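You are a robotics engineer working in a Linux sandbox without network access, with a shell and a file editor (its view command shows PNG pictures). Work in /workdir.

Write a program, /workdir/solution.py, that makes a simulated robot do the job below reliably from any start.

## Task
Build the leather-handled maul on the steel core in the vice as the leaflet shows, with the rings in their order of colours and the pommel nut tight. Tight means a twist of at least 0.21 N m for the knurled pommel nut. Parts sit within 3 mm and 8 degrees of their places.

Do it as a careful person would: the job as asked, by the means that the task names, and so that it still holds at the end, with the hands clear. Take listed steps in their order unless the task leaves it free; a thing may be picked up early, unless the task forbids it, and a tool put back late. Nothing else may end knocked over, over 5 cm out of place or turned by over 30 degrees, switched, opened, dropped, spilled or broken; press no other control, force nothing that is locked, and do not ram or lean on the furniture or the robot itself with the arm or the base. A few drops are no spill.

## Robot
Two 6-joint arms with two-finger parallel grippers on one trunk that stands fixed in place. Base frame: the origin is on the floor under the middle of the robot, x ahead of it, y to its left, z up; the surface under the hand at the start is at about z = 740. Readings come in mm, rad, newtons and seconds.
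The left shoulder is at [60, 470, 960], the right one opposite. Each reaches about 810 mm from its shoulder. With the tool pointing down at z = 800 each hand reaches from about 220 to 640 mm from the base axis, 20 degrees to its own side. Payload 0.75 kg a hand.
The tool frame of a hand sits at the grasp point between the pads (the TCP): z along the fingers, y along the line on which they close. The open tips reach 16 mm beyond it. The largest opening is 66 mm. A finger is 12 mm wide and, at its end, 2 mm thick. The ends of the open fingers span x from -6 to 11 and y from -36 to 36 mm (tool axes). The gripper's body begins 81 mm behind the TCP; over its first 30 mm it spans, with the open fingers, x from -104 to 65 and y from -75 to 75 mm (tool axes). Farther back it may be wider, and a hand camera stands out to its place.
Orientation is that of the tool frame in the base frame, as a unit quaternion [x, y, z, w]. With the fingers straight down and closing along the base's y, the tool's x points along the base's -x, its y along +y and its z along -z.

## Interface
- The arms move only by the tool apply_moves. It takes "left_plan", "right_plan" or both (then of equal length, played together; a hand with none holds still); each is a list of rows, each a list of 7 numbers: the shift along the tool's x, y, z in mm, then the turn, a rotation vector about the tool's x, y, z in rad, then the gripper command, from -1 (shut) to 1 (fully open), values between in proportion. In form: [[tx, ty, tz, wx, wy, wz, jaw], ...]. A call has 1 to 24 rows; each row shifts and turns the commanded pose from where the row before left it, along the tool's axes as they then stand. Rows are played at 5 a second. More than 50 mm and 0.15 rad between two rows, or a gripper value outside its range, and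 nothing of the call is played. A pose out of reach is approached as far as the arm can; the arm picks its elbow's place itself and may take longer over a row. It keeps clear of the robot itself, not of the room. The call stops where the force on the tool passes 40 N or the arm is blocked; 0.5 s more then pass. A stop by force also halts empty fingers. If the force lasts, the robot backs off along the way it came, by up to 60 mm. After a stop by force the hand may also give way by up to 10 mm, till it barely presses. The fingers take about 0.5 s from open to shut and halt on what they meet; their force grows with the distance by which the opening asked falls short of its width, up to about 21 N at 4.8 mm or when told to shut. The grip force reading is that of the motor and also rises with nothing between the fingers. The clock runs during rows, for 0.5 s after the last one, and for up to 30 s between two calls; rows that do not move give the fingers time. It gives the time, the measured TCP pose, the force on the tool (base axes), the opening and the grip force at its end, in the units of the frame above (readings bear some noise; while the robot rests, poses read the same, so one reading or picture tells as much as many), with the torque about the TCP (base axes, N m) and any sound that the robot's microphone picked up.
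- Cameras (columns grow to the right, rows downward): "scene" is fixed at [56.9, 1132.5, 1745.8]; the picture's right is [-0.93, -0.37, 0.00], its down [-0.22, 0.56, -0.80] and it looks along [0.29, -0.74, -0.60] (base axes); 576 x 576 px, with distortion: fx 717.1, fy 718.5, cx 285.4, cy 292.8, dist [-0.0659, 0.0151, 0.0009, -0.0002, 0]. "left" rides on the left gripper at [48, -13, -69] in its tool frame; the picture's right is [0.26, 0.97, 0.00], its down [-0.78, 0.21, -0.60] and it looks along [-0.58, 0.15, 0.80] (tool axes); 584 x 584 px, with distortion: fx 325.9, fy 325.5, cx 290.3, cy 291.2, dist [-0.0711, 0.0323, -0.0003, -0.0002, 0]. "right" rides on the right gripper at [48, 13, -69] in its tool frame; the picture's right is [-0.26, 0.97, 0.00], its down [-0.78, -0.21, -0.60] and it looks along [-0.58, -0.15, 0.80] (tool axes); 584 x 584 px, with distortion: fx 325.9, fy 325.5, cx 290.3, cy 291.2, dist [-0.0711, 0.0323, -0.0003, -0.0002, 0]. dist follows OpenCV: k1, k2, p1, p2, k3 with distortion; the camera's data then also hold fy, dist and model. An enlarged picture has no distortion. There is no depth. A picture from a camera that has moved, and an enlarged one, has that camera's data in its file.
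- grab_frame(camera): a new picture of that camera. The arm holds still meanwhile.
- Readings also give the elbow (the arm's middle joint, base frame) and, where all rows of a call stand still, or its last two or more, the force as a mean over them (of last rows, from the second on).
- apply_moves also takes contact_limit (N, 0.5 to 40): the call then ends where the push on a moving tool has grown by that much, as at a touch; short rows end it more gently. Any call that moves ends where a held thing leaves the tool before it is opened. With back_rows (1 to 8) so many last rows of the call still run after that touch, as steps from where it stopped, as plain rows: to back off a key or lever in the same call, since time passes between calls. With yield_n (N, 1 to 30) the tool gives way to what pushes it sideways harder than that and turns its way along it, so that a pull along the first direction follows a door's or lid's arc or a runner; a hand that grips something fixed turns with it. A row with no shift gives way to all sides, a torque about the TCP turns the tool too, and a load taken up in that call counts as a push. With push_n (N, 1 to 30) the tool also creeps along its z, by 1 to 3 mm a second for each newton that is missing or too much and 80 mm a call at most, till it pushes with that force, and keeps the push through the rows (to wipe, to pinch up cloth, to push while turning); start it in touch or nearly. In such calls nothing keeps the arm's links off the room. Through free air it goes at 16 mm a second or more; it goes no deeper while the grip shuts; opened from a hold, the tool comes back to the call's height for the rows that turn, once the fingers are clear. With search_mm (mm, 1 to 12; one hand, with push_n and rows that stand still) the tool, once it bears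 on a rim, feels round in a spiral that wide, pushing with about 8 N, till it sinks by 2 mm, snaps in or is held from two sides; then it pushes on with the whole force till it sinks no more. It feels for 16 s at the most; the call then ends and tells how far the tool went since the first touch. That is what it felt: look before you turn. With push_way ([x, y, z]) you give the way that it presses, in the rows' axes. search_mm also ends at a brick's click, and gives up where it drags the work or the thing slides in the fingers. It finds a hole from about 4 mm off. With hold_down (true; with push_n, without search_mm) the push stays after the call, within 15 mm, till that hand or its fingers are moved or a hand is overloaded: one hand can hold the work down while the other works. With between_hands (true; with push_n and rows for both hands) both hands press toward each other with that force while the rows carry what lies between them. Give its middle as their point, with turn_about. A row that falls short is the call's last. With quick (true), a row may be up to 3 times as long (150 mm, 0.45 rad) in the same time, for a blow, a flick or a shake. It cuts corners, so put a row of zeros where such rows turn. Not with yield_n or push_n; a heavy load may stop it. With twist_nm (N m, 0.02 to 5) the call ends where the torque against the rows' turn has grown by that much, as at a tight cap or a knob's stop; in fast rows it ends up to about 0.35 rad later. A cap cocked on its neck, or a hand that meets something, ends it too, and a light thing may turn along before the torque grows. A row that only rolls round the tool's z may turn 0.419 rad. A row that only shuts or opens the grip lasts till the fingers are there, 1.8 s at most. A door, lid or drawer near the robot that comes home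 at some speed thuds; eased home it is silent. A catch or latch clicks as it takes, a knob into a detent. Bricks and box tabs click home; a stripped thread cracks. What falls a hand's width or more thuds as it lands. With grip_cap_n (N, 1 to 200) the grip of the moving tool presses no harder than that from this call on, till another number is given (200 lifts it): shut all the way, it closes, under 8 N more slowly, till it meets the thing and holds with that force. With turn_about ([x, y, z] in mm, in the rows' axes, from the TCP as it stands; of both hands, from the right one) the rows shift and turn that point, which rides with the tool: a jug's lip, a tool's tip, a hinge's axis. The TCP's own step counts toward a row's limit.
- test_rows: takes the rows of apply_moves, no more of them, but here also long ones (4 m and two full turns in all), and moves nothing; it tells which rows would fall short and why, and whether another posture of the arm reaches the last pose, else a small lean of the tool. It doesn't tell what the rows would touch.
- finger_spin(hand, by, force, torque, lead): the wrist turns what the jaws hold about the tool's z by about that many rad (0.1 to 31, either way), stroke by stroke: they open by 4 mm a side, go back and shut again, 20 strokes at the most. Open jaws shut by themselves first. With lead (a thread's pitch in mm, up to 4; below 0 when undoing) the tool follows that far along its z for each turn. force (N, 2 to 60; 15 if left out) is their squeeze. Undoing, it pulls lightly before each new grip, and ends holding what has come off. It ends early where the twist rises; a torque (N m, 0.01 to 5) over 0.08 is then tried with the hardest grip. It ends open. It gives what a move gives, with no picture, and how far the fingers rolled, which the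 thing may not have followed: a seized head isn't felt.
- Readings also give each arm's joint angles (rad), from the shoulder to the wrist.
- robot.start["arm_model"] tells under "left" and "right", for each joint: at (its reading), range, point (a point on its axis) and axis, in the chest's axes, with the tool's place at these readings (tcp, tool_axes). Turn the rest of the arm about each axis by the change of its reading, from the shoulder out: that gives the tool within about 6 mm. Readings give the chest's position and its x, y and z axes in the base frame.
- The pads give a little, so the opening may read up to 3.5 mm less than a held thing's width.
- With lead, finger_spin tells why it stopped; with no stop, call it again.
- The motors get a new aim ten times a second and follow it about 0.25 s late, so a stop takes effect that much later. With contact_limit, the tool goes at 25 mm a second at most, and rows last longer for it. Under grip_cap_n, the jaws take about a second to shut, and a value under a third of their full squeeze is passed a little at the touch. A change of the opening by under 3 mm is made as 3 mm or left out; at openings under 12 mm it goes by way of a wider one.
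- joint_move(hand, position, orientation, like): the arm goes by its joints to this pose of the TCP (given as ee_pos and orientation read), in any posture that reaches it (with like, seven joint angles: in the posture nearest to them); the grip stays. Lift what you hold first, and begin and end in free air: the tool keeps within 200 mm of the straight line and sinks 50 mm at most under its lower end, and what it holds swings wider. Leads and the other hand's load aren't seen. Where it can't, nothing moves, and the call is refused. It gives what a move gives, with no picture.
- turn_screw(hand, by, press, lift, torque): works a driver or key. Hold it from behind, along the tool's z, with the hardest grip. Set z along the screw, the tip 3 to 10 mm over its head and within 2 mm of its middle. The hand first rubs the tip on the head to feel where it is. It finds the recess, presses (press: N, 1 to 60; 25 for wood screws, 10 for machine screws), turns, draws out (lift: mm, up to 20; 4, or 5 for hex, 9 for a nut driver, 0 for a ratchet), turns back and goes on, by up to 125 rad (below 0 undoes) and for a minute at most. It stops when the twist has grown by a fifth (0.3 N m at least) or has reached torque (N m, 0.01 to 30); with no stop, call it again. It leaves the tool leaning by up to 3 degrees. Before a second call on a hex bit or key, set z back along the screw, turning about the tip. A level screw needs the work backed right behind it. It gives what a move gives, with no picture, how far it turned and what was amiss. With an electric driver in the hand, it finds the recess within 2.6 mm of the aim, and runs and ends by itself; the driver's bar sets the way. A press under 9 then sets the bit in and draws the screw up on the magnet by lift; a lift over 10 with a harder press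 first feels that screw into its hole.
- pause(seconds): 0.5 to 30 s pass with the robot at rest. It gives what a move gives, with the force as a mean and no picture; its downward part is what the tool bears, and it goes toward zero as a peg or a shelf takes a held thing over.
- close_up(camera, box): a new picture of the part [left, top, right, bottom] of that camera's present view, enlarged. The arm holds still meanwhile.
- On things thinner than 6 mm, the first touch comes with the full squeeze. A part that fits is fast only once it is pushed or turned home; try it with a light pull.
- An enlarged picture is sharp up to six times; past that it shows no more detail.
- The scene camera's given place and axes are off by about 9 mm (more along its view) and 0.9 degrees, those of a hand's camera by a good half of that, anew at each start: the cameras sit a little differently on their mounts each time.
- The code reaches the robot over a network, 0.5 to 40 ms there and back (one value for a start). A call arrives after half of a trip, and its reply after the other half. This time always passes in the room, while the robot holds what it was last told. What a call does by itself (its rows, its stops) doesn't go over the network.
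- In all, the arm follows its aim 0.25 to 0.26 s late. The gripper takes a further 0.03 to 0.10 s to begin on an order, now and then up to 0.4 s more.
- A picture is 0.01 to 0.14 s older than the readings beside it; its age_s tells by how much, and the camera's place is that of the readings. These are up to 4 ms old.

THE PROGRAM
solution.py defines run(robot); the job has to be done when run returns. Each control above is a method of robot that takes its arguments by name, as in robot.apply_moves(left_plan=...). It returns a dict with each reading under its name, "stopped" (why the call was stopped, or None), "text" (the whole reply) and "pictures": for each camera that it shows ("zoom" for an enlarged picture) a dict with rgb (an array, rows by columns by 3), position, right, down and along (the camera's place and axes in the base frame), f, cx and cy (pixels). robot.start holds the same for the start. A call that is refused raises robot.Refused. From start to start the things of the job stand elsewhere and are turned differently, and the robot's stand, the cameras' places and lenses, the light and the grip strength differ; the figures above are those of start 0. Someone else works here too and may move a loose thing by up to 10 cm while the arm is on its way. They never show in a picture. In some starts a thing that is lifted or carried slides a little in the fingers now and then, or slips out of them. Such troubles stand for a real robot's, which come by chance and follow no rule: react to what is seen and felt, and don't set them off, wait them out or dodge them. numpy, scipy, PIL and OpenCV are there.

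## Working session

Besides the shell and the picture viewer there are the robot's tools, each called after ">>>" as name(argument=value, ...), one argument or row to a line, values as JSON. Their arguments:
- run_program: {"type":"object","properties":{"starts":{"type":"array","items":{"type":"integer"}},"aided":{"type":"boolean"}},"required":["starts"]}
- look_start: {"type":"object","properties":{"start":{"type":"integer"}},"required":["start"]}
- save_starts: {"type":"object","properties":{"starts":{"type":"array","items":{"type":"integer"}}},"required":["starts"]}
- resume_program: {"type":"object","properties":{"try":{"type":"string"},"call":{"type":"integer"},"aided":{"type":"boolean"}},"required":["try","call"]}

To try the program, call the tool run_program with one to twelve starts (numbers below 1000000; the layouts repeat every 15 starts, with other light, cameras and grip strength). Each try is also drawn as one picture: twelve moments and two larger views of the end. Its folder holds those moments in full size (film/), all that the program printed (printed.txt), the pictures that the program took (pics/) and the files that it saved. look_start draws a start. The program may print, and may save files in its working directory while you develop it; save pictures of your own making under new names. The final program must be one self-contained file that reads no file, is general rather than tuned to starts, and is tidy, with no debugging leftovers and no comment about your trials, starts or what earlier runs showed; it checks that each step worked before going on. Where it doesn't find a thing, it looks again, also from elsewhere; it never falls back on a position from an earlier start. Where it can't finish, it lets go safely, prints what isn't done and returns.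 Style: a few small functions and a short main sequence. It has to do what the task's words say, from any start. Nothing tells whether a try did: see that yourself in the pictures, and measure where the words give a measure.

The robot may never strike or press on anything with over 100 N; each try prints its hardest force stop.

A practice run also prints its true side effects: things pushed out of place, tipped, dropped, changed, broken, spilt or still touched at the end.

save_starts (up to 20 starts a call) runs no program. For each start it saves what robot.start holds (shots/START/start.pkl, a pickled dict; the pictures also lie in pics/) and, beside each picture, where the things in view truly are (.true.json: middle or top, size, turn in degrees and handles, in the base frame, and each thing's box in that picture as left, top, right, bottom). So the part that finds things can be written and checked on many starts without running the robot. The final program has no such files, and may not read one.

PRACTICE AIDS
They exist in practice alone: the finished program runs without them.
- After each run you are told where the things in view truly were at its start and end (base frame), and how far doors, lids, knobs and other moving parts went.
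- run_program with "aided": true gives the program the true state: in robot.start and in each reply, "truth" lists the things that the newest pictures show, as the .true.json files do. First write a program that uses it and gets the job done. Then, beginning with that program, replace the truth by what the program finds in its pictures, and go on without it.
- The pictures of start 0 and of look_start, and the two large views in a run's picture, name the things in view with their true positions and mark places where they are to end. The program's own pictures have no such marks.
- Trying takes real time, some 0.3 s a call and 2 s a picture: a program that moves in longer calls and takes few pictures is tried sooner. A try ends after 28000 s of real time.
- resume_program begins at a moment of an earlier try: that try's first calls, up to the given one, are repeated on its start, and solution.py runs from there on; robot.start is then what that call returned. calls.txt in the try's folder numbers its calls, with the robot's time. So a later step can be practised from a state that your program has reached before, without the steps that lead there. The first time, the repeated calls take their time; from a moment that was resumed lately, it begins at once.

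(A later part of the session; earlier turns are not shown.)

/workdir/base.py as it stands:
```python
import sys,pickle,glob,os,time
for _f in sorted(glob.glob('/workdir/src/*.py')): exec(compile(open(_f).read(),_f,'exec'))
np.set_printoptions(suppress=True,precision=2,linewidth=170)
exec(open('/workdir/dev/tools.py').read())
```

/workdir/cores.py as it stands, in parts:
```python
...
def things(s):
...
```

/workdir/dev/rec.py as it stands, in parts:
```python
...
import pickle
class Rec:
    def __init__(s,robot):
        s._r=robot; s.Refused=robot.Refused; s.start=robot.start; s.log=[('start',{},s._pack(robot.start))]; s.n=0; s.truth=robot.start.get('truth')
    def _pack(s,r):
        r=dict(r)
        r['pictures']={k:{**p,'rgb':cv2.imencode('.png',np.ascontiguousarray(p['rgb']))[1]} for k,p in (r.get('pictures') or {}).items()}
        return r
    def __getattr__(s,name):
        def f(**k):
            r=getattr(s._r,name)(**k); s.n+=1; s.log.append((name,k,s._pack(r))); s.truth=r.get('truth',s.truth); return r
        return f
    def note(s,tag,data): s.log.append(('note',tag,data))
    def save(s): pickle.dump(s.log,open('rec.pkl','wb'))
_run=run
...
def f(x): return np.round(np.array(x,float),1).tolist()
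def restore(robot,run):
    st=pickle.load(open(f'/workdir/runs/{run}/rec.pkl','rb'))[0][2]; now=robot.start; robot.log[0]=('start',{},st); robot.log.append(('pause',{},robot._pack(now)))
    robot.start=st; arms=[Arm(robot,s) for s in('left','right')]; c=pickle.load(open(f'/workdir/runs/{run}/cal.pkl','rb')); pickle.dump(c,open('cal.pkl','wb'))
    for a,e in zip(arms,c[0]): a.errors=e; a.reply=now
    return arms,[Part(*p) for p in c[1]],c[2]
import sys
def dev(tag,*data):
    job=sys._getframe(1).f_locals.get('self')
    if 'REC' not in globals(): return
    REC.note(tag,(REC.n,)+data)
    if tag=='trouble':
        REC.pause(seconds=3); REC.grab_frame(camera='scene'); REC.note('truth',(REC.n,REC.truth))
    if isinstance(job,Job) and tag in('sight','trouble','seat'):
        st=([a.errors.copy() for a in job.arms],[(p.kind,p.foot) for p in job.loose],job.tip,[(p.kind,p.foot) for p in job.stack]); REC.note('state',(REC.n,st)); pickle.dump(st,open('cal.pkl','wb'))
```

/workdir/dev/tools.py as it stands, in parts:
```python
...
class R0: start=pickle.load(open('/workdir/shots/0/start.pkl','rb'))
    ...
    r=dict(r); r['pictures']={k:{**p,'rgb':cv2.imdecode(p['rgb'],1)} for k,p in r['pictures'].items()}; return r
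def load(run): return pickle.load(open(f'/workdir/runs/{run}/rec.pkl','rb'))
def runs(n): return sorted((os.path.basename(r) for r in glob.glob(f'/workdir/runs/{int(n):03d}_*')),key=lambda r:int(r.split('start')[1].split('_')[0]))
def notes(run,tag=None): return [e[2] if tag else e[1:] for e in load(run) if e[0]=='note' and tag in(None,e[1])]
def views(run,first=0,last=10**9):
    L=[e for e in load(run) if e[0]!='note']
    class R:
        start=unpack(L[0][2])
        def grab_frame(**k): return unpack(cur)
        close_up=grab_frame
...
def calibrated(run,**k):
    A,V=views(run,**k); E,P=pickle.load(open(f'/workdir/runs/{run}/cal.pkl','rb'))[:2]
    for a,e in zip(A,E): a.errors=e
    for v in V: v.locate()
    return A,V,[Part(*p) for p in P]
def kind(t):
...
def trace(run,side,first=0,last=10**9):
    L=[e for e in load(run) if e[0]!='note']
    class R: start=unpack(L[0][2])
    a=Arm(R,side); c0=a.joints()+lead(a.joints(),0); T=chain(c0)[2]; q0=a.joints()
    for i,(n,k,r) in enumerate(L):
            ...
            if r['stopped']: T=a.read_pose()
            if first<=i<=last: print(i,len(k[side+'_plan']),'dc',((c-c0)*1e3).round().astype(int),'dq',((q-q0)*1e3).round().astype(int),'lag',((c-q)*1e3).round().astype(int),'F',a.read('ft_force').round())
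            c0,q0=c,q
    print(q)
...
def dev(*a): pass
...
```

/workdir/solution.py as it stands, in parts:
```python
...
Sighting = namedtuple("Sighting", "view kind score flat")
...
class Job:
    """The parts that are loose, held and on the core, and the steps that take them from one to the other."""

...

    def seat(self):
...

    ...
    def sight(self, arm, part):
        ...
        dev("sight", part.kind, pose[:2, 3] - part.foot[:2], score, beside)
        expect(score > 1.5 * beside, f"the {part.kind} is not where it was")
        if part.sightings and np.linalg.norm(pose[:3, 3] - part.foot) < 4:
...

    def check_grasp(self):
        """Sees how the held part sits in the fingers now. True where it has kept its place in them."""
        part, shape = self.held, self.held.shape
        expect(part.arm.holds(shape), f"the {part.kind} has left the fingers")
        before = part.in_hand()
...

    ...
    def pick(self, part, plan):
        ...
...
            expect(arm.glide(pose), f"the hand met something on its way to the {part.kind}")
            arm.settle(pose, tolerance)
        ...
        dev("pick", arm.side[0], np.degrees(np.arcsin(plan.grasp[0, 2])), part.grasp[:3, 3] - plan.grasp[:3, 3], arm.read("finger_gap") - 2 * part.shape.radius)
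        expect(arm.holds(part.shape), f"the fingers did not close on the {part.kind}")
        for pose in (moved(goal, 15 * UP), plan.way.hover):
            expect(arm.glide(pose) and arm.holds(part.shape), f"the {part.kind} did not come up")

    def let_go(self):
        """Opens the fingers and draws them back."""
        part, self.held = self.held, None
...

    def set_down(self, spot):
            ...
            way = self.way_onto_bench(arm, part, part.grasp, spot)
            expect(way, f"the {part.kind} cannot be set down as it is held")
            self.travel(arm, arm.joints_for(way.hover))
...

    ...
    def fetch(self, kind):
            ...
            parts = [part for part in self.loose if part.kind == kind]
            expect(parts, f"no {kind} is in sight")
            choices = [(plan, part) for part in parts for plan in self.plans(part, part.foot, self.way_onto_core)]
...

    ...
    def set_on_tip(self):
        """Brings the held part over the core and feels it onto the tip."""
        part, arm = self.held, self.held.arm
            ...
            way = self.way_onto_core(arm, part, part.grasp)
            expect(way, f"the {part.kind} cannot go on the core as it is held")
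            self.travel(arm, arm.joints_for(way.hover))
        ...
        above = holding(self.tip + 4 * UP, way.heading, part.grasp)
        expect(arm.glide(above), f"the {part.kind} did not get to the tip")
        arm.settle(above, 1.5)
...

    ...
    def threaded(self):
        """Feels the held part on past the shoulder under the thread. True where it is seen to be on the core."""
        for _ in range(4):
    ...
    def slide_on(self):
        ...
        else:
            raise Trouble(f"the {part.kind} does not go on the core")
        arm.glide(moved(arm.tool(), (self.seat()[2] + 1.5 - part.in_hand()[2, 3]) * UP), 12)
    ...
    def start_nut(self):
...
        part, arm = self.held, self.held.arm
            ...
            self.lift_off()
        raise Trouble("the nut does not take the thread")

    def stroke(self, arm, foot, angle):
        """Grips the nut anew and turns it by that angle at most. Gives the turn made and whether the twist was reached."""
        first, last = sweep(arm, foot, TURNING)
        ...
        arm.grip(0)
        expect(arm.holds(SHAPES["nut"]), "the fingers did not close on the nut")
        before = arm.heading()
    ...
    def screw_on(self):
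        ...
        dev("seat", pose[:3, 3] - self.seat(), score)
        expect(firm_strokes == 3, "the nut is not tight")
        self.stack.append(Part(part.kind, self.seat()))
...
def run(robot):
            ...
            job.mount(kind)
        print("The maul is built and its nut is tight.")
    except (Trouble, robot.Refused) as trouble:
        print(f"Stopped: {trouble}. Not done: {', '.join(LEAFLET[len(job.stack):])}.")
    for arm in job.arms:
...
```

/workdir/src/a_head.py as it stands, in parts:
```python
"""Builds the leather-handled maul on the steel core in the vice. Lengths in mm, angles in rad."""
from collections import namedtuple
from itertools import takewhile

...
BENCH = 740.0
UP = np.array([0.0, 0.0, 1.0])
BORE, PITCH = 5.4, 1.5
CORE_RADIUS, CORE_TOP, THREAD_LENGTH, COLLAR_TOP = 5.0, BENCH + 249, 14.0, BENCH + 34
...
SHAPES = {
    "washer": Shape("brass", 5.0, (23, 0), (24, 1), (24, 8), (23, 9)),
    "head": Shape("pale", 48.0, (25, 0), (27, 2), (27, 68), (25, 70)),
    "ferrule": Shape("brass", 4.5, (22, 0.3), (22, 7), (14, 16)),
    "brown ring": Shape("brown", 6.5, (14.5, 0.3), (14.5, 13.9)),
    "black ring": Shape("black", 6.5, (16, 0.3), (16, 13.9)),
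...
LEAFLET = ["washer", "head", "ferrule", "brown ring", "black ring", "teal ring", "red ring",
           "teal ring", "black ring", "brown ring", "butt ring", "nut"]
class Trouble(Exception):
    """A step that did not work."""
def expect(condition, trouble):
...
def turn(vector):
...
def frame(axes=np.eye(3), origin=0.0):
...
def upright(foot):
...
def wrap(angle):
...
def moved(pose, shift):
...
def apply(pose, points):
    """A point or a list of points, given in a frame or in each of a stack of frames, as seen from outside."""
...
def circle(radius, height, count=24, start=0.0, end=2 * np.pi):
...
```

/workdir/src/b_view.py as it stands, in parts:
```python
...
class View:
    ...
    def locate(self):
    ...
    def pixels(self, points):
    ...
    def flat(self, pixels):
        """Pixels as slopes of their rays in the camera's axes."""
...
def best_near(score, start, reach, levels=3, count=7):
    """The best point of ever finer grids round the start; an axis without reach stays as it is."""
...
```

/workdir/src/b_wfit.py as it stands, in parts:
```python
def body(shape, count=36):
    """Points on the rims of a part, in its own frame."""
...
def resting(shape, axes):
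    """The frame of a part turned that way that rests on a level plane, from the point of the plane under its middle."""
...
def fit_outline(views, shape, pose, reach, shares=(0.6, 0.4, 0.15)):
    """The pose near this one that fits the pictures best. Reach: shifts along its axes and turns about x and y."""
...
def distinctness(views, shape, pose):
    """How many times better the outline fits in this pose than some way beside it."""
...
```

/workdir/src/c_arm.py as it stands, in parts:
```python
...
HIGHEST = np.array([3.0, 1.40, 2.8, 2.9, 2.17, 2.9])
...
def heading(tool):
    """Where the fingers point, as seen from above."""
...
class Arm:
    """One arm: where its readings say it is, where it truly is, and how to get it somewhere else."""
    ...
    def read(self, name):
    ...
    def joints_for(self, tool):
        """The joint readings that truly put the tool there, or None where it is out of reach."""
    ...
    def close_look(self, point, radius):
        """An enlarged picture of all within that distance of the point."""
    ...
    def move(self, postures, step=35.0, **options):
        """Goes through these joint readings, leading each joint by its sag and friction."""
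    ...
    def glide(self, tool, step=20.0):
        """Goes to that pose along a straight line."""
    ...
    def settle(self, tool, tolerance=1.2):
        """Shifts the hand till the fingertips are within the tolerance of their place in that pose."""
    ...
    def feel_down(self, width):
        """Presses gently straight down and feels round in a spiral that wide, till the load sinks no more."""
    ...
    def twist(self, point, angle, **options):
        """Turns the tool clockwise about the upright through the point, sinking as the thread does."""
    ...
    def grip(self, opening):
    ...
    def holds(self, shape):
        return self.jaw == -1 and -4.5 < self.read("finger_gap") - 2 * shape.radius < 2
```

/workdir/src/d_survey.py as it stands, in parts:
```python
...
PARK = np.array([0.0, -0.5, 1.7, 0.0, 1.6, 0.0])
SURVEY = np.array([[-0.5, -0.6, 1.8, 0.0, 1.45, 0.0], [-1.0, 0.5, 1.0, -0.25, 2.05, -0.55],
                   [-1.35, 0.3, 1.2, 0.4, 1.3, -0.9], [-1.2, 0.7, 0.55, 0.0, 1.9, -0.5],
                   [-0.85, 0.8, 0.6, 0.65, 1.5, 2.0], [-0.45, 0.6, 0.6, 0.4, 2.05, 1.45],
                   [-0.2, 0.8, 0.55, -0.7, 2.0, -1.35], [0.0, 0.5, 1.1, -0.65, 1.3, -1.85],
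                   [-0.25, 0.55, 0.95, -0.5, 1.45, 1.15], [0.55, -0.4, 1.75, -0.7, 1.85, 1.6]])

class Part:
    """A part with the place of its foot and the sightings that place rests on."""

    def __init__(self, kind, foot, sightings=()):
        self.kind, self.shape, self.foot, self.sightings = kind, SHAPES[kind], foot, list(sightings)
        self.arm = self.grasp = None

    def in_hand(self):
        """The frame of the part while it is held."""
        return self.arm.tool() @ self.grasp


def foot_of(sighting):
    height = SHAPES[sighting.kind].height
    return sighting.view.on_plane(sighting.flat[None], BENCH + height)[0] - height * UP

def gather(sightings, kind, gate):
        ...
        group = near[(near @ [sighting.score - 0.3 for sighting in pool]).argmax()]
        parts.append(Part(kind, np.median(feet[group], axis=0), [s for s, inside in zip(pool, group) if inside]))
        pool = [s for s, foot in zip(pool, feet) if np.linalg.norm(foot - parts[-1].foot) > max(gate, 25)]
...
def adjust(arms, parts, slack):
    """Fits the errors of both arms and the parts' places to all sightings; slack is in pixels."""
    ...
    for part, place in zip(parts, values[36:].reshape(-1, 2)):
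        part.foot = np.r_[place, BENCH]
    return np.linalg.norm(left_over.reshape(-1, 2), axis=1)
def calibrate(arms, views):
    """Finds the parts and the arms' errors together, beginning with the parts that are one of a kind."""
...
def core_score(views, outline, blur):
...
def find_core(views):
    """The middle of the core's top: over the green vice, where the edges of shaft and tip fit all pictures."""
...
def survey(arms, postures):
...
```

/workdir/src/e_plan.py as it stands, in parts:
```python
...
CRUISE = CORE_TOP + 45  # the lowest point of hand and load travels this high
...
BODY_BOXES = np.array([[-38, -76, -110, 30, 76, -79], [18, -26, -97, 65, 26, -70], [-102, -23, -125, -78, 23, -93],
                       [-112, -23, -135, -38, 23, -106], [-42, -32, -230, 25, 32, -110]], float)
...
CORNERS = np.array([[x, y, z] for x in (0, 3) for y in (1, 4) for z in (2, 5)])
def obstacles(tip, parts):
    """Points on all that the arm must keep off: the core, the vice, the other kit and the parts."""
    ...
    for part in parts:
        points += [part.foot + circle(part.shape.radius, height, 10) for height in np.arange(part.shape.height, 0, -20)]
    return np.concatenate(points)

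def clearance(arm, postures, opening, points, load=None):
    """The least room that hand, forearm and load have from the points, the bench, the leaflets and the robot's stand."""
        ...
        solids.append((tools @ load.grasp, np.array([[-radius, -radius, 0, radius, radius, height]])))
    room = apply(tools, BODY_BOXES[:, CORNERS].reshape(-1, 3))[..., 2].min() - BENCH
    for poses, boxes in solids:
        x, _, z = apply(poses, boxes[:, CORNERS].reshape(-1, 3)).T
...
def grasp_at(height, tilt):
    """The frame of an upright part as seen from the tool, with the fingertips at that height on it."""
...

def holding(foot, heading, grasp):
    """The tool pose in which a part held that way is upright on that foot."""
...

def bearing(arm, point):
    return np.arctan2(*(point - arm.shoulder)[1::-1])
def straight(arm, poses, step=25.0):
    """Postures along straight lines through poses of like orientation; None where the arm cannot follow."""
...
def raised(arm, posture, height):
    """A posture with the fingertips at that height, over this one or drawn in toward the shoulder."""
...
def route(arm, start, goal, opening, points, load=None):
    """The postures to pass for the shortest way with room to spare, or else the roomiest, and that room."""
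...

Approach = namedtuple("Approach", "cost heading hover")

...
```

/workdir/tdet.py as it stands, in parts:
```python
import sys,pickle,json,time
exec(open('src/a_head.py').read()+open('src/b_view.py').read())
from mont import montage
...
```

```bash
cd /workdir; python - <<'E'
def sub(path,*pairs):
    s=open(path).read()
    for a,b in pairs:
        assert a in s,(path,a)
        s=s.replace(a,b)
    open(path,'w').write(s)
s=open('src/d_survey.py').read()
sub('src/d_survey.py',
(s[s.index('class Part:'):s.index('    def in_hand')],'''class Part:
    """A part with its frame, the sightings that frame rests on, and how it sits in the hand that holds it."""

    def __init__(self, kind, pose, sightings=()):
        self.kind, self.shape, self.pose, self.sightings = kind, SHAPES[kind], pose, list(sightings)
        self.arm = self.grasp = None

    @property
    def foot(self):
        return self.pose[:3, 3]

    def stands(self):
        return self.pose[2, 2] > 0.98

'''),
('Part(kind, np.median(feet[group], axis=0),','Part(kind, upright(np.median(feet[group], axis=0)),'),
('part.foot = np.r_[place, BENCH]','part.pose = upright(np.r_[place, BENCH])'))
s=open('src/e_plan.py').read()
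sub('src/e_plan.py',
('''        points += [part.foot + circle(part.shape.radius, height, 10) for height in np.arange(part.shape.height, 0, -20)]
''','''        heights = np.linspace(0, part.shape.height, 2 + int(part.shape.height / 25))
        points += [apply(part.pose, circle(part.shape.radius, height, 10)) for height in heights]
'''),
('''    room = apply(tools, BODY_BOXES[:, CORNERS].reshape(-1, 3))[..., 2].min() - BENCH
''','''    lowest = apply(tools, hand[:, CORNERS].reshape(-1, 3))[..., 2].reshape(len(tools), -1, 8).min((0, 2)) - BENCH
    room = lowest[-len(BODY_BOXES):].min() if lowest.min() > -2.5 else lowest.min()
'''),
(s[s.index('def holding('):s.index('def bearing(')],'''def holding(pose, spin, grasp):
    """The tool pose in which a part held that way has this frame, turned so far about its axis."""
    return pose @ frame(turn(spin * UP)) @ np.linalg.inv(grasp)


'''),
(s[s.index('Approach = '):],'''Approach = namedtuple("Approach", "cost arm grasp goal hover")


def approach(arm, pose, grasp, lift, back, opening, points):
    """The best way round to hold a part in that pose, coming from a place so much higher and farther back."""
    goals = [holding(pose, spin, grasp) for spin in np.radians(range(0, 360, 10))]
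    efforts = [abs(wrap(heading(goal) - bearing(arm, pose[:3, 3]))) + 3 * abs(goal[2, 1]) for goal in goals]
    best = None
    for effort, goal in sorted(zip(efforts, goals), key=lambda option: option[0]):
        if best and best.cost < effort:
            break
        hover = moved(goal, lift * UP - back * goal[:3, 2])
        postures = goal[2, 2] < -0.3 and abs(goal[2, 1]) < 0.55 and straight(arm, [goal, hover])
        if not postures:
            continue
        upward = np.linspace(postures[-1], raised(arm, postures[-1], CRUISE), 10)
        room = min(clearance(arm, postures, opening, points), clearance(arm, upward, opening, points))
        strain = np.maximum(0, np.r_[0.5 - np.min(postures, 0)[[2, 4]], np.max(postures, 0)[1] - 1.3])
        cost = effort + max(0, 12 - room) ** 2 / 15 + 5 * strain.sum()
        if room > 1 and (not best or cost < best.cost):
            best = Approach(cost, arm, grasp, goal, hover)
    return best


def picks(arms, part, tilts, points):
    """The ways to take hold of a part with the fingers at these tilts to its axis."""
    shape, poses = part.shape, [part.pose]
    if shape.reversible and not part.stands():
        poses.append(part.pose @ frame(turn([0, np.pi, 0]), shape.height * UP))
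    ways = (approach(arm, pose, grasp_at(shape.hold, tilt), 35, 45, shape.opening, points)
            for arm, pose, tilt in product(arms, poses, tilts))
    return [way for way in ways if way]


def cheapest(ways):
    return min(filter(None, ways), key=lambda way: way.cost, default=None)


def sweep(arm, foot, grasp):
    """The first heading and the angle of the widest clockwise stroke round that foot that the arm makes with ease."""
    def easy(spin):
        joints = arm.joints_for(holding(upright(foot), spin, grasp))
        return joints is not None and joints[2] > 0.45 and 0.45 < joints[4] < HIGHEST[4] - 0.1

    middle, offsets = bearing(arm, foot), np.radians(range(5, 56, 5))
    left, right = (max(takewhile(lambda offset: easy(middle + way * offset), offsets), default=0) for way in (1, -1))
    return middle + left, left + right


'''))
sub('src/a_head.py',('from itertools import takewhile','from itertools import product, takewhile'))
E
cat > src/f_job.py <<'E'
# ---------------------------------------------------------------- the job

TILTS = np.radians([20, 30, 40, 46, 50])  # of the fingers to a part that is to go on the core
ANY_TILTS = np.radians(np.arange(-175, 180, 10))
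LEANS = np.radians(sorted(range(-180, 181, 12), key=abs))  # of a part that is set down
TURNING, TURNING_GAP = grasp_at(11.5, np.radians(28)), 48
TWIST = 0.26  # N m, with a margin over the 0.21 asked for


class Job:
    """The parts that are loose, held and on the core, and the steps that take them from one to the other."""

    def __init__(self, robot):
        self.arms = [Arm(robot, side) for side in ("left", "right")]
        self.loose, self.stack, self.marks, self.views, self.held, self.tip = [], [], [], [], None, None

    def seat(self, number=None):
        """The frame that the leaflet's part of that number, or else the next one, has in the maul."""
        below = LEAFLET[:len(self.stack) if number is None else number]
        return upright(np.r_[self.tip[:2], COLLAR_TOP + sum(SHAPES[kind].height for kind in below)])

    def points(self, without=None):
        return obstacles(self.tip, [part for part in self.loose + self.stack if part is not without])

    def on_core(self, pose):
        return np.linalg.norm(pose[:2, 3] - self.tip[:2]) < 7 and pose[2, 3] < self.tip[2] + 1

    # ------------------------------------------------------------ looking

    def get_bearings(self):
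        for arm in self.arms[::-1]:
            arm.move([PARK])
        self.views = survey(self.arms, SURVEY)
        self.marks = calibrate(self.arms, self.views)[0]
        self.loose, self.tip = list(self.marks), find_core(self.views)

    def find_missing(self, shift):
        """Looks all over for the parts that are not accounted for, from postures shifted by that much."""
        missing = Counter(LEAFLET) - Counter(part.kind for part in self.loose + self.stack)
        if not missing:
            return
        for arm in self.arms:
            self.park(arm)
        views = survey(self.arms, SURVEY + shift)
        dev("missing", list(missing.elements()))
        for kind in missing.elements():
            pose = find_anyhow(views, kind, self.loose + self.stack, self.tip, self.seat())
            dev("found", kind, pose)
            if pose is not None:
                self.loose.append(Part(kind, pose))

    def see(self, arm, shape, pose, reach):
        """Looks closely for a part in about that pose. Gives the picture, the pose, and whether the part is there."""
        view = arm.close_look(apply(pose, shape.height / 2 * UP), np.hypot(shape.radius, shape.height / 2) + 21)
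        pose = fit_outline([view], shape, pose, reach)
        return view, pose, distinctness([view], shape, pose)

    def sight(self, arm, part):
        """Places a loose part from close by. One that has not moved since the survey refines the calibration."""
        view, pose, there = self.see(arm, part.shape, part.pose, [7, 7, 0, 0, 0] if part.stands() else [3, 3, 3, 2, 2])
        dev("sight", part.kind, pose[:2, 3] - part.foot[:2], there, 1.0)
        if there < 1.6:
            self.loose.remove(part)
            raise Trouble(f"the {part.kind} is not where it was")
        if part.sightings and np.linalg.norm(pose[:3, 3] - part.foot) < 4:
            part.sightings.append(Sighting(view, "close", 1.0, view.flat(view.pixels(apply(pose, part.shape.height * UP)))[0]))
            adjust(self.arms, self.marks, 0.6)
            for seen in self.views + [view]:
                seen.locate()
            self.tip = best_near(core_score(self.views, tip_outline, 0.3), self.tip, [1.5, 1.5, 1.5], 3)[0]
            return fit_outline([view], part.shape, part.pose, [3, 3, 0, 0, 0])
        return pose

    def check_grasp(self):
        """Sees how the held part sits in the fingers now. True where it has kept its place in them."""
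        part = self.held
        expect(part.arm.holds(part.shape), f"the {part.kind} has left the fingers")
        before = part.in_hand()
        _, pose, there = self.see(part.arm, part.shape, before, [6, 1.5, 6, 0, 9])
        change = np.linalg.inv(before) @ pose
        dev("grasp", change[:3, 3], np.degrees(change[0, 2]), there)
        part.grasp = part.grasp @ (change if abs(change[0, 2]) > 0.04 else upright(change[:3, 3]))
        return np.linalg.norm(change[:3, 3]) < 4 and abs(change[0, 2]) < 0.07

    def confirm(self, arm, kind):
        """Counts the part as built in once it is seen on its seat."""
        _, pose, there = self.see(arm, SHAPES[kind], self.seat(), [1.5, 1.5, 6, 0, 0])
        dev("seat", pose[:3, 3] - self.seat()[:3, 3], there)
        expect(there > 1.3 and abs(pose[2, 3] - self.seat()[2, 3]) < 3, f"the {kind} is not on its seat")
        self.stack.append(Part(kind, self.seat()))

    # ------------------------------------------------------------ planning

    def way_onto_core(self, arm, part, grasp):
        if part.kind == "nut":
            first, angle = sweep(arm, self.tip, grasp)
            goal = holding(upright(self.tip), first, grasp)
            hover = moved(goal, 25 * UP)
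            if angle < 1 or arm.joints_for(hover) is None:
                return None
            return Approach(2 - angle + abs(grasp[0, 2] - TURNING[0, 2]), arm, grasp, goal, hover)
        pose = moved(self.seat(), 12 * UP)
        return approach(arm, pose, grasp, self.tip[2] + 25 - pose[2, 3], 0, part.shape.opening,
                        obstacles(self.tip, [other for other in self.loose if other is not part]))

    def direct_pick(self, part):
        """The best way to pick a part such that it can go straight on the core, if there is one."""
        ways = picks(self.arms, part, TILTS, self.points(part)) if part.stands() else []
        onward = [self.way_onto_core(way.arm, part, way.grasp) for way in ways]
        return cheapest(way._replace(cost=way.cost + then.cost) for way, then in zip(ways, onward) if then)

    def any_pick(self, part):
        """The best way to pick a part at all, with the fingers as nearly along its axis as may be."""
        return cheapest(way._replace(cost=way.cost + 6 * max(0, np.arccos(-way.grasp[2, 2]) - 0.75))
                        for way in picks(self.arms, part, ANY_TILTS, self.points(part)))

    def hemmed_in(self, part):
        """True where the parts that go on the core before this one would keep the hands from it."""
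        number = len(LEAFLET) - 1 - LEAFLET[::-1].index(part.kind)
        built = [Part(kind, self.seat(before)) for before, kind in enumerate(LEAFLET[:number])]
        left = [other for other in self.loose if other is not part and other.kind in LEAFLET[number:]]
        then, now = (cheapest(picks(self.arms, part, TILTS, obstacles(self.tip, others))) for others in (built + left, left))
        return now and (not then or then.cost > max(6, now.cost + 3))

    def free_spots(self, part):
        """Clear places on the bench from where the part could go straight on the core."""
        spots = np.array([[x, y, BENCH] for x in range(290, 620, 20) for y in range(-350, 351, 20)], float)
        room = np.linalg.norm(spots[:, None, :2] - self.points()[:, :2], axis=2).min(1) - part.shape.radius
        handy = np.linalg.norm(spots[:, :2] - [340, self.tip[1] / 2], axis=1) - 4 * np.minimum(room, 70)
        chosen = []
        for spot in spots[handy.argsort()][room[handy.argsort()] > 25]:
            if all(np.linalg.norm(spot - other) > 55 for other in chosen):
                chosen.append(spot)
        ways = [self.direct_pick(Part(part.kind, upright(spot))) for spot in chosen[:14]]
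        return [spot for spot, way in zip(chosen, ways) if way and way.cost < 4]

    def way_onto_bench(self, part):
        """The way to set a held part down upright, or else as nearly so as the arm can."""
        spots, points = self.free_spots(part) + [np.r_[part.foot[:2], BENCH]], self.points()
        for lean in LEANS:
            rest = moved(resting(part.shape, turn([0, lean, 0])), 12 * UP * (1 < abs(lean) < 1.3))
            ways = [approach(part.arm, upright(spot), part.grasp @ np.linalg.inv(rest), 45, 0, part.shape.opening, points)
                    for spot in spots]
            if any(ways):
                return cheapest(ways[:-1]) or ways[-1]
        raise Trouble(f"the {part.kind} cannot be set down as it is held")

    # ------------------------------------------------------------ moving

    def travel(self, arm, posture):
        load = self.held if self.held and self.held.arm is arm else None
        way, room = route(arm, arm.joints(), posture, float(arm.read("finger_gap")), self.points(), load)
        if room < 8:
            dev("room", room, len(way))
        expect(arm.move(way), f"the {arm.side} hand {arm.reply['stopped']}")

    def park(self, arm):
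        if abs(arm.joints() - PARK).max() > 0.1:
            self.travel(arm, raised(arm, arm.joints(), CRUISE))
            self.travel(arm, PARK)

    def reach(self, way, opening):
        """Parks the other arm and brings the open hand to where that approach begins."""
        self.park(self.arms[1 - self.arms.index(way.arm)])
        way.arm.grip(opening)
        self.travel(way.arm, way.arm.joints_for(way.hover))

    def pick(self, part, way):
        arm, seen_from_part = way.arm, np.linalg.inv(part.pose) @ way.goal
        self.reach(way, part.shape.opening)
        goal = self.sight(arm, part) @ seen_from_part
        self.loose.remove(part)
        self.held, part.arm, part.grasp = part, arm, way.grasp
        for pose, tolerance in ((moved(goal, 6 * UP), 2.0), (goal, 1.4)):
            expect(arm.glide(pose), f"the hand met something on its way to the {part.kind}")
            arm.settle(pose, tolerance)
        arm.grip(0)
        part.grasp = np.linalg.inv(arm.tool()) @ goal @ way.grasp
        part.grasp[1, 3] = 0
        dev("pick", arm.side[0], np.degrees(np.arctan2(-way.grasp[0, 2], -way.grasp[2, 2])), part.grasp[:3, 3] - way.grasp[:3, 3], arm.read("finger_gap") - 2 * part.shape.radius)
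        expect(arm.holds(part.shape), f"the fingers did not close on the {part.kind}")
        for pose in (moved(goal, 20 * UP), way.hover):
            expect(arm.glide(pose) and arm.holds(part.shape), f"the {part.kind} did not come up")

    def withdraw(self, arm, opening):
        """Opens the fingers and draws them back."""
        self.held = None
        arm.grip(opening)
        back = moved(arm.tool(), 10 * UP - 45 * arm.tool()[:3, 2])
        if straight(arm, [arm.tool(), back], 15):
            arm.glide(back)

    def set_down(self):
        part, arm = self.held, self.held.arm
        if self.on_core(part.in_hand()):
            self.lift_off()
        way = self.way_onto_bench(part)
        gap = max(0.5, apply(way.goal @ part.grasp, body(part.shape))[:, 2].min() - BENCH)
        self.travel(arm, arm.joints_for(way.hover))
        self.check_grasp()
        goal = moved(way.hover, (BENCH + gap - apply(way.hover @ part.grasp, body(part.shape))[:, 2].min()) * UP)
        arm.glide(moved(goal, 6 * UP))
        arm.settle(goal, 1.5)
        pose = part.in_hand()
        dev("put", np.degrees(np.arccos(pose[2, 2])), pose[:3, 3], gap)
        if pose[2, 2] > 0.97 and arm.holds(part.shape):
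            self.loose.append(Part(part.kind, upright(np.r_[pose[:2, 3], BENCH])))
        self.withdraw(arm, part.shape.opening)

    def free_hand(self):
        """Sets down what a hand still holds after a trouble."""
        if self.held and self.held.arm.holds(self.held.shape):
            self.set_down()
        elif self.held:
            self.withdraw(self.held.arm, self.held.shape.opening)

    def move_aside(self, parts):
        """Moves the first of these parts that a hand can get at to a handier place, and stands it up."""
        for part in parts:
            way = self.any_pick(part)
            if way:
                self.pick(part, way)
                return self.set_down()
        raise Trouble(f"no hand can get at the {parts[0].kind}")

    # ------------------------------------------------------------ assembling

    def depth(self):
        return self.tip[2] - self.held.in_hand()[2, 3]

    def lift_off(self):
        arm = self.held.arm
        arm.glide(moved(arm.tool(), (self.depth() + 15) * UP), 10)

    def set_on_tip(self):
        """Brings the held part over the core and feels it onto the tip."""
        part, arm = self.held, self.held.arm
        for _ in range(3):
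            way = self.way_onto_core(arm, part, part.grasp)
            expect(way, f"the {part.kind} cannot go on the core as it is held")
            self.travel(arm, arm.joints_for(way.hover))
            if self.check_grasp():
                break
        above = holding(upright(self.tip + 4 * UP), heading(way.hover), part.grasp)
        expect(arm.glide(above), f"the {part.kind} did not get to the tip")
        arm.settle(above, 1.5)
        dev("at", part.in_hand()[:3, 3] - self.tip)
        arm.feel_down(4)
        dev("in", part.in_hand()[:3, 3] - self.tip)

    def threaded(self):
        """Feels the held part on past the shoulder under the thread. True where it is seen to be on the core."""
        for _ in range(4):
            if 2.5 < self.depth() < THREAD_LENGTH + 3 and self.held.arm.holds(self.held.shape):
                self.held.arm.feel_down(2.5)
                dev("more", self.depth())
        self.check_grasp()
        pose = self.held.in_hand()
        return self.depth() > THREAD_LENGTH + 2 and pose[2, 2] > 0.99 and self.on_core(pose)

    def slide_on(self):
        part, arm = self.held, self.held.arm
        for _ in range(3):
            self.set_on_tip()
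            if self.threaded():
                arm.glide(moved(arm.tool(), (self.seat()[2, 3] + 1.5 - part.in_hand()[2, 3]) * UP), 12)
                dev("end", part.in_hand()[2, 3] - self.seat()[2, 3], arm.reply["stopped"] or "")
                self.withdraw(arm, part.shape.opening)
                return self.confirm(arm, part.kind)
            self.lift_off()
        raise Trouble(f"the {part.kind} does not go on the core")

    def start_nut(self):
        """Sets the nut on the tip and turns it till a light pull no longer takes it off."""
        part, arm = self.held, self.held.arm
        for _ in range(3):
            self.set_on_tip()
            arm.twist(self.tip, max(1.0, sweep(arm, self.tip, part.grasp)[1]), twist_nm=TWIST)
            tool = arm.tool()
            arm.glide(moved(tool, 8 * UP))
            rise = arm.tool()[2, 3] - tool[2, 3]
            dev("pull", rise, arm.read("ft_force"))
            if rise < 3 and arm.holds(part.shape):
                arm.glide(moved(arm.tool(), -8 * UP))
                self.loose.append(Part("nut", upright(self.tip - 3.5 * UP)))
                return self.withdraw(arm, TURNING_GAP)
            self.lift_off()
        raise Trouble("the nut does not take the thread")

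    def stroke(self, arm, foot, most):
        """Grips the nut anew and turns it by that angle at most. Gives the turn made and whether the twist was reached."""
        first, angle = sweep(arm, foot, TURNING)
        back = wrap(first - heading(arm.tool()))
        arm.move([arm.joints_for(holding(upright(foot + 4 * np.sin(np.pi * share) * UP), first - share * back, TURNING))
                  for share in np.linspace(1, 0, 9)[1:]])
        arm.settle(holding(upright(foot), first, TURNING), 1.5)
        arm.grip(0)
        before, gripped = heading(arm.tool()), arm.holds(SHAPES["nut"])
        firm = gripped and not arm.twist(foot, min(most, angle), twist_nm=TWIST) and "torque" in arm.reply["stopped"]
        turned = wrap(before - heading(arm.tool()))
        arm.grip(TURNING_GAP)
        expect(gripped, "the fingers did not close on the nut")
        return turned, firm

    def screw_down(self, nut):
        """Runs the nut down the thread till three strokes in a row end at the full twist."""
        arm = max(self.arms, key=lambda arm: sweep(arm, self.seat()[:3, 3], TURNING)[1] + sweep(arm, nut.foot, TURNING)[1])
        goal = holding(nut.pose, sweep(arm, nut.foot, TURNING)[0], TURNING)
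        self.reach(Approach(0, arm, TURNING, goal, moved(goal, 10 * UP - 45 * goal[:3, 2])), TURNING_GAP)
        self.loose.remove(nut)
        _, pose, there = self.see(arm, nut.shape, nut.pose, [1.5, 1.5, 4, 0, 0])
        dev("nut", pose[:3, 3] - self.tip, there)
        expect(there > 1.3, "the nut is not on the core")
        arm.glide(goal)
        foot, firm_strokes = nut.foot.copy(), 0
        try:
            for _ in range(50):
                turned, firm = self.stroke(arm, foot, 0.6 if firm_strokes else 2.0)
                foot[2] = max(foot[2] - turned * PITCH / (2 * np.pi), self.seat()[2, 3])
                firm_strokes = firm_strokes + 1 if firm else 0
                dev("turn", turned, firm, foot[2])
                if firm_strokes == 3:
                    break
        finally:
            self.withdraw(arm, TURNING_GAP)
        expect(firm_strokes == 3, "the nut is not tight")
        self.confirm(arm, "nut")

    def advance(self):
        """Does what comes next for the leaflet's next part."""
        kind = LEAFLET[len(self.stack)]
        parts = [part for part in self.loose if part.kind == kind]
        expect(parts, f"no {kind} is in sight")
        lodged = [part for part in parts if self.on_core(part.pose)]
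        if lodged and kind == "nut":
            return self.screw_down(lodged[0])
        if lodged and lodged[0].foot[2] < self.seat()[2, 3] + 3:
            self.loose.remove(lodged[0])
            return self.stack.append(Part(kind, self.seat()))
        choices = [(way, part) for part in lodged or parts if (way := self.direct_pick(part))]
        if not choices:
            return self.move_aside(sorted(self.loose, key=lambda part: np.linalg.norm(part.foot - parts[0].foot))[:4])
        way, part = min(choices, key=lambda choice: choice[0].cost)
        self.pick(part, way)
        return self.start_nut() if kind == "nut" else self.slide_on()

    def build(self):
        """Mounts part after part. After a trouble it frees the hand, looks for what is missing and tries again."""
        in_the_way, tries = [part for part in self.loose if self.hemmed_in(part)], 0
        while len(self.stack) < len(LEAFLET) and tries < 12:
            built = len(self.stack)
            try:
                self.free_hand()
                self.find_missing(0.04 * np.sin(tries * np.arange(1, 7)) * (tries > 2))
                if in_the_way:
                    self.move_aside([in_the_way.pop()])
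                else:
                    self.advance()
            except Trouble as trouble:
                print(f"Trouble: {trouble}.")
                dev("trouble")
            tries = 0 if len(self.stack) > built else tries + 1

    def stand_clear(self):
        self.free_hand()
        for arm in self.arms:
            self.park(arm)


def run(robot):
    job = Job(robot)
    for step in (job.get_bearings, job.build, job.stand_clear):
        try:
            step()
        except (Trouble, robot.Refused) as trouble:
            print(f"Stopped: {trouble}.")
    undone = LEAFLET[len(job.stack):]
    print(f"Not done: {', '.join(undone)}." if undone else "The maul is built and its nut is tight.")
E
sed -i 's/from collections import namedtuple/from collections import Counter, namedtuple/' src/a_head.py
python - <<'E'
s=open('/workdir/dev/rec.py').read()
s=s.replace("[(p.kind,p.foot) for p in job.loose],job.tip,[(p.kind,p.foot) for p in job.stack]","[(p.kind,p.pose) for p in job.loose],job.tip,[(p.kind,p.pose) for p in job.stack]").replace("tag in('sight','trouble','seat')","tag in('sight','trouble','seat','missing')").replace("if tag=='trouble':","if tag in('trouble','missing'):")
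# stream the record to disk
s=s.replace("s.log=[('start',{},s._pack(robot.start))]","s.log=Log(); s.log.append(('start',{},s._pack(robot.start)))").replace("def save(s): pickle.dump(s.log,open('rec.pkl','wb'))","def save(s): s.log.f.flush()").replace("class Rec:","class Log:\n    def __init__(s): s.f=open('rec.pkl','wb')\n    def append(s,e): pickle.dump(e,s.f); s.f.flush()\nclass Rec:")
s=s[:s.index('def restore')]+s[s.index('import sys'):]
open('/workdir/dev/rec.py','w').write(s)
s=open('/workdir/dev/tools.py').read()
s=s.replace("def load(run): return pickle.load(open(f'/workdir/runs/{run}/rec.pkl','rb'))","""def load(run):
    f=open(f'/workdir/runs/{run}/rec.pkl','rb'); L=[]
    while True:
        try: e=pickle.load(f)
        except EOFError: return L
        if isinstance(e,list): return e
        L.append(e)
def P_(k,p): return Part(k,p if np.ndim(p)==2 else upright(p))""").replace("Part(*p)","P_(*p)")
open('/workdir/dev/tools.py','w').write(s)
E
cat > tplan.py <<'E'
from base import *
for s in map(int,sys.argv[1:]) if sys.argv[1:] else range(15):
    t0=time.time(); J=Job(R0); y={0:120,1:170,2:20,3:-30,4:-130,5:-30,6:-30,7:-130,8:20,9:20,10:-130,11:-130,12:170,13:-30,14:-130}[s]
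    J.tip=np.array([465,y,989.]); J.loose=[Part(kind(t),upright(np.r_[t['centre'][:2],BENCH])) for t in things(s)]; out=[]
    def aside(p):
        w=J.any_pick(p)
        if not w: out.append('NONE'+str(p.foot[:2])); return False
        J.loose.remove(p); p.arm,p.grasp=w.arm,w.grasp; d=J.way_onto_bench(p); P=d.goal@p.grasp
        out.append('[%s %.1f %s->%s %.0f]'%(p.kind[:5],w.cost,p.foot[:2].astype(int),P[:2,3].astype(int),np.degrees(np.arccos(min(1,P[2,2]))))); J.loose.append(Part(p.kind,upright(np.r_[P[:2,3],BENCH]))); return True
    for p in [p for p in J.loose if J.hemmed_in(p)]: aside(p)
    out.append('|')
    for k in LEAFLET:
        for _ in range(3):
            ch=[(w,p) for p in J.loose if p.kind==k if (w:=J.direct_pick(p))]
            if ch or not aside(next(p for p in J.loose if p.kind==k)): break
        w,p=min(ch,key=lambda c:c[0].cost); out.append('%.1f%s%d'%(w.cost,w.arm.side[0],round(np.degrees(np.arcsin(abs(w.grasp[0,2]))))))
        J.loose.remove(p); J.stack.append(Part(k,J.seat()))
    print(s,*out,'%.0fs'%(time.time()-t0),flush=True)
E
(python tplan.py 0 1 2 3 4 5 6 7 > /tmp/a.txt 2>&1 &  python tplan.py 8 9 10 11 12 13 14 > /tmp/b.txt 2>&1; wait); cat /tmp/a.txt /tmp/b.txt
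```

```text
0 | 2.1l50 1.1l50 1.8r50 0.9l40 0.5l20 0.0l20 0.7l20 1.7l40 0.7l40 0.1l20 0.6l20 1.7l30 4s
1 [teal  5.1 [540 101]->[490 -29] 0] | 2.8l50 1.1l50 1.0l50 0.8l40 0.7l30 0.1l30 1.0l30 0.9l40 1.4l30 1.3l40 1.3l30 [nut 0.9 [628 -45]->[470   9] 0] 0.2l20 12s
2 | 2.2l50 1.3l50 0.9l50 0.9r40 0.1l30 1.0l40 0.7r30 1.3l46 1.7r46 0.7l30 0.1r30 0.8l30 4s
3 | 2.1l50 1.2l50 1.0r46 0.7l40 0.4l40 0.1r30 0.4r20 0.7l40 0.6r20 0.6r40 0.6r46 2.0l46 4s
4 | 2.3r50 1.2r50 1.1r46 1.1r50 0.8r30 0.3r30 0.0r20 1.2r30 1.3l50 1.4r40 0.2r20 0.8r40 4s
5 | 2.2l50 1.2l50 1.0r40 0.5l40 0.6l30 0.7l40 0.8r40 0.7r40 0.7l40 0.6l46 0.6r46 1.1r46 5s
6 | 2.1l50 1.2l50 1.0r46 0.6l40 0.1r30 0.6l40 0.4r20 0.6l40 0.6l40 0.7r46 0.2r30 0.9r46 4s
7 | 4.0l50 1.1r50 1.1r40 1.0r50 0.9r30 0.1r30 0.1r20 1.4l50 0.9r30 0.8r40 1.4r40 0.5r30 4s
8 | 2.3r50 1.1l50 2.3l40 0.6r40 0.7r40 0.1r30 0.7l40 0.7l30 0.8r30 0.5r30 0.4l40 0.9r50 4s
9 | 2.2l50 1.2l50 1.1r40 0.7l40 0.5l30 0.6l30 0.5r30 4.4r30 1.2r46 1.2l30 0.6l40 0.8r50 4s
10 | 3.8r50 1.1r50 0.9r46 0.9r40 0.7r30 0.1r20 0.8r40 1.5l50 0.8r40 1.5l50 0.5r20 0.8r20 4s
11 | 2.3r50 1.1r50 7.2r50 1.1r40 0.8r30 1.0r30 1.4l50 2.2l50 1.2r40 0.6r40 0.3r20 0.7r20 4s
12 | 2.3l50 1.2l50 1.1l40 1.9l50 0.2l30 0.1l20 1.8l30 [teal  0.1 [631 -83]->[370 150] 0] 0.8l46 0.8l46 [brown 0.0 [ 535 -110]->[350  29] 0] 0.2l20 0.7l20 1.2l30 8s
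13 | 2.3l50 1.1l50 1.0l40 0.7l40 0.6l40 0.6l40 0.5r30 0.6l40 1.0r30 0.3r30 0.6r50 0.8r30 4s
14 | 4.0l50 1.2r50 1.0r50 0.9r50 0.9r30 0.0r30 1.3l50 0.1r20 0.9r30 0.0r20 0.1r20 0.9r40 3s
```

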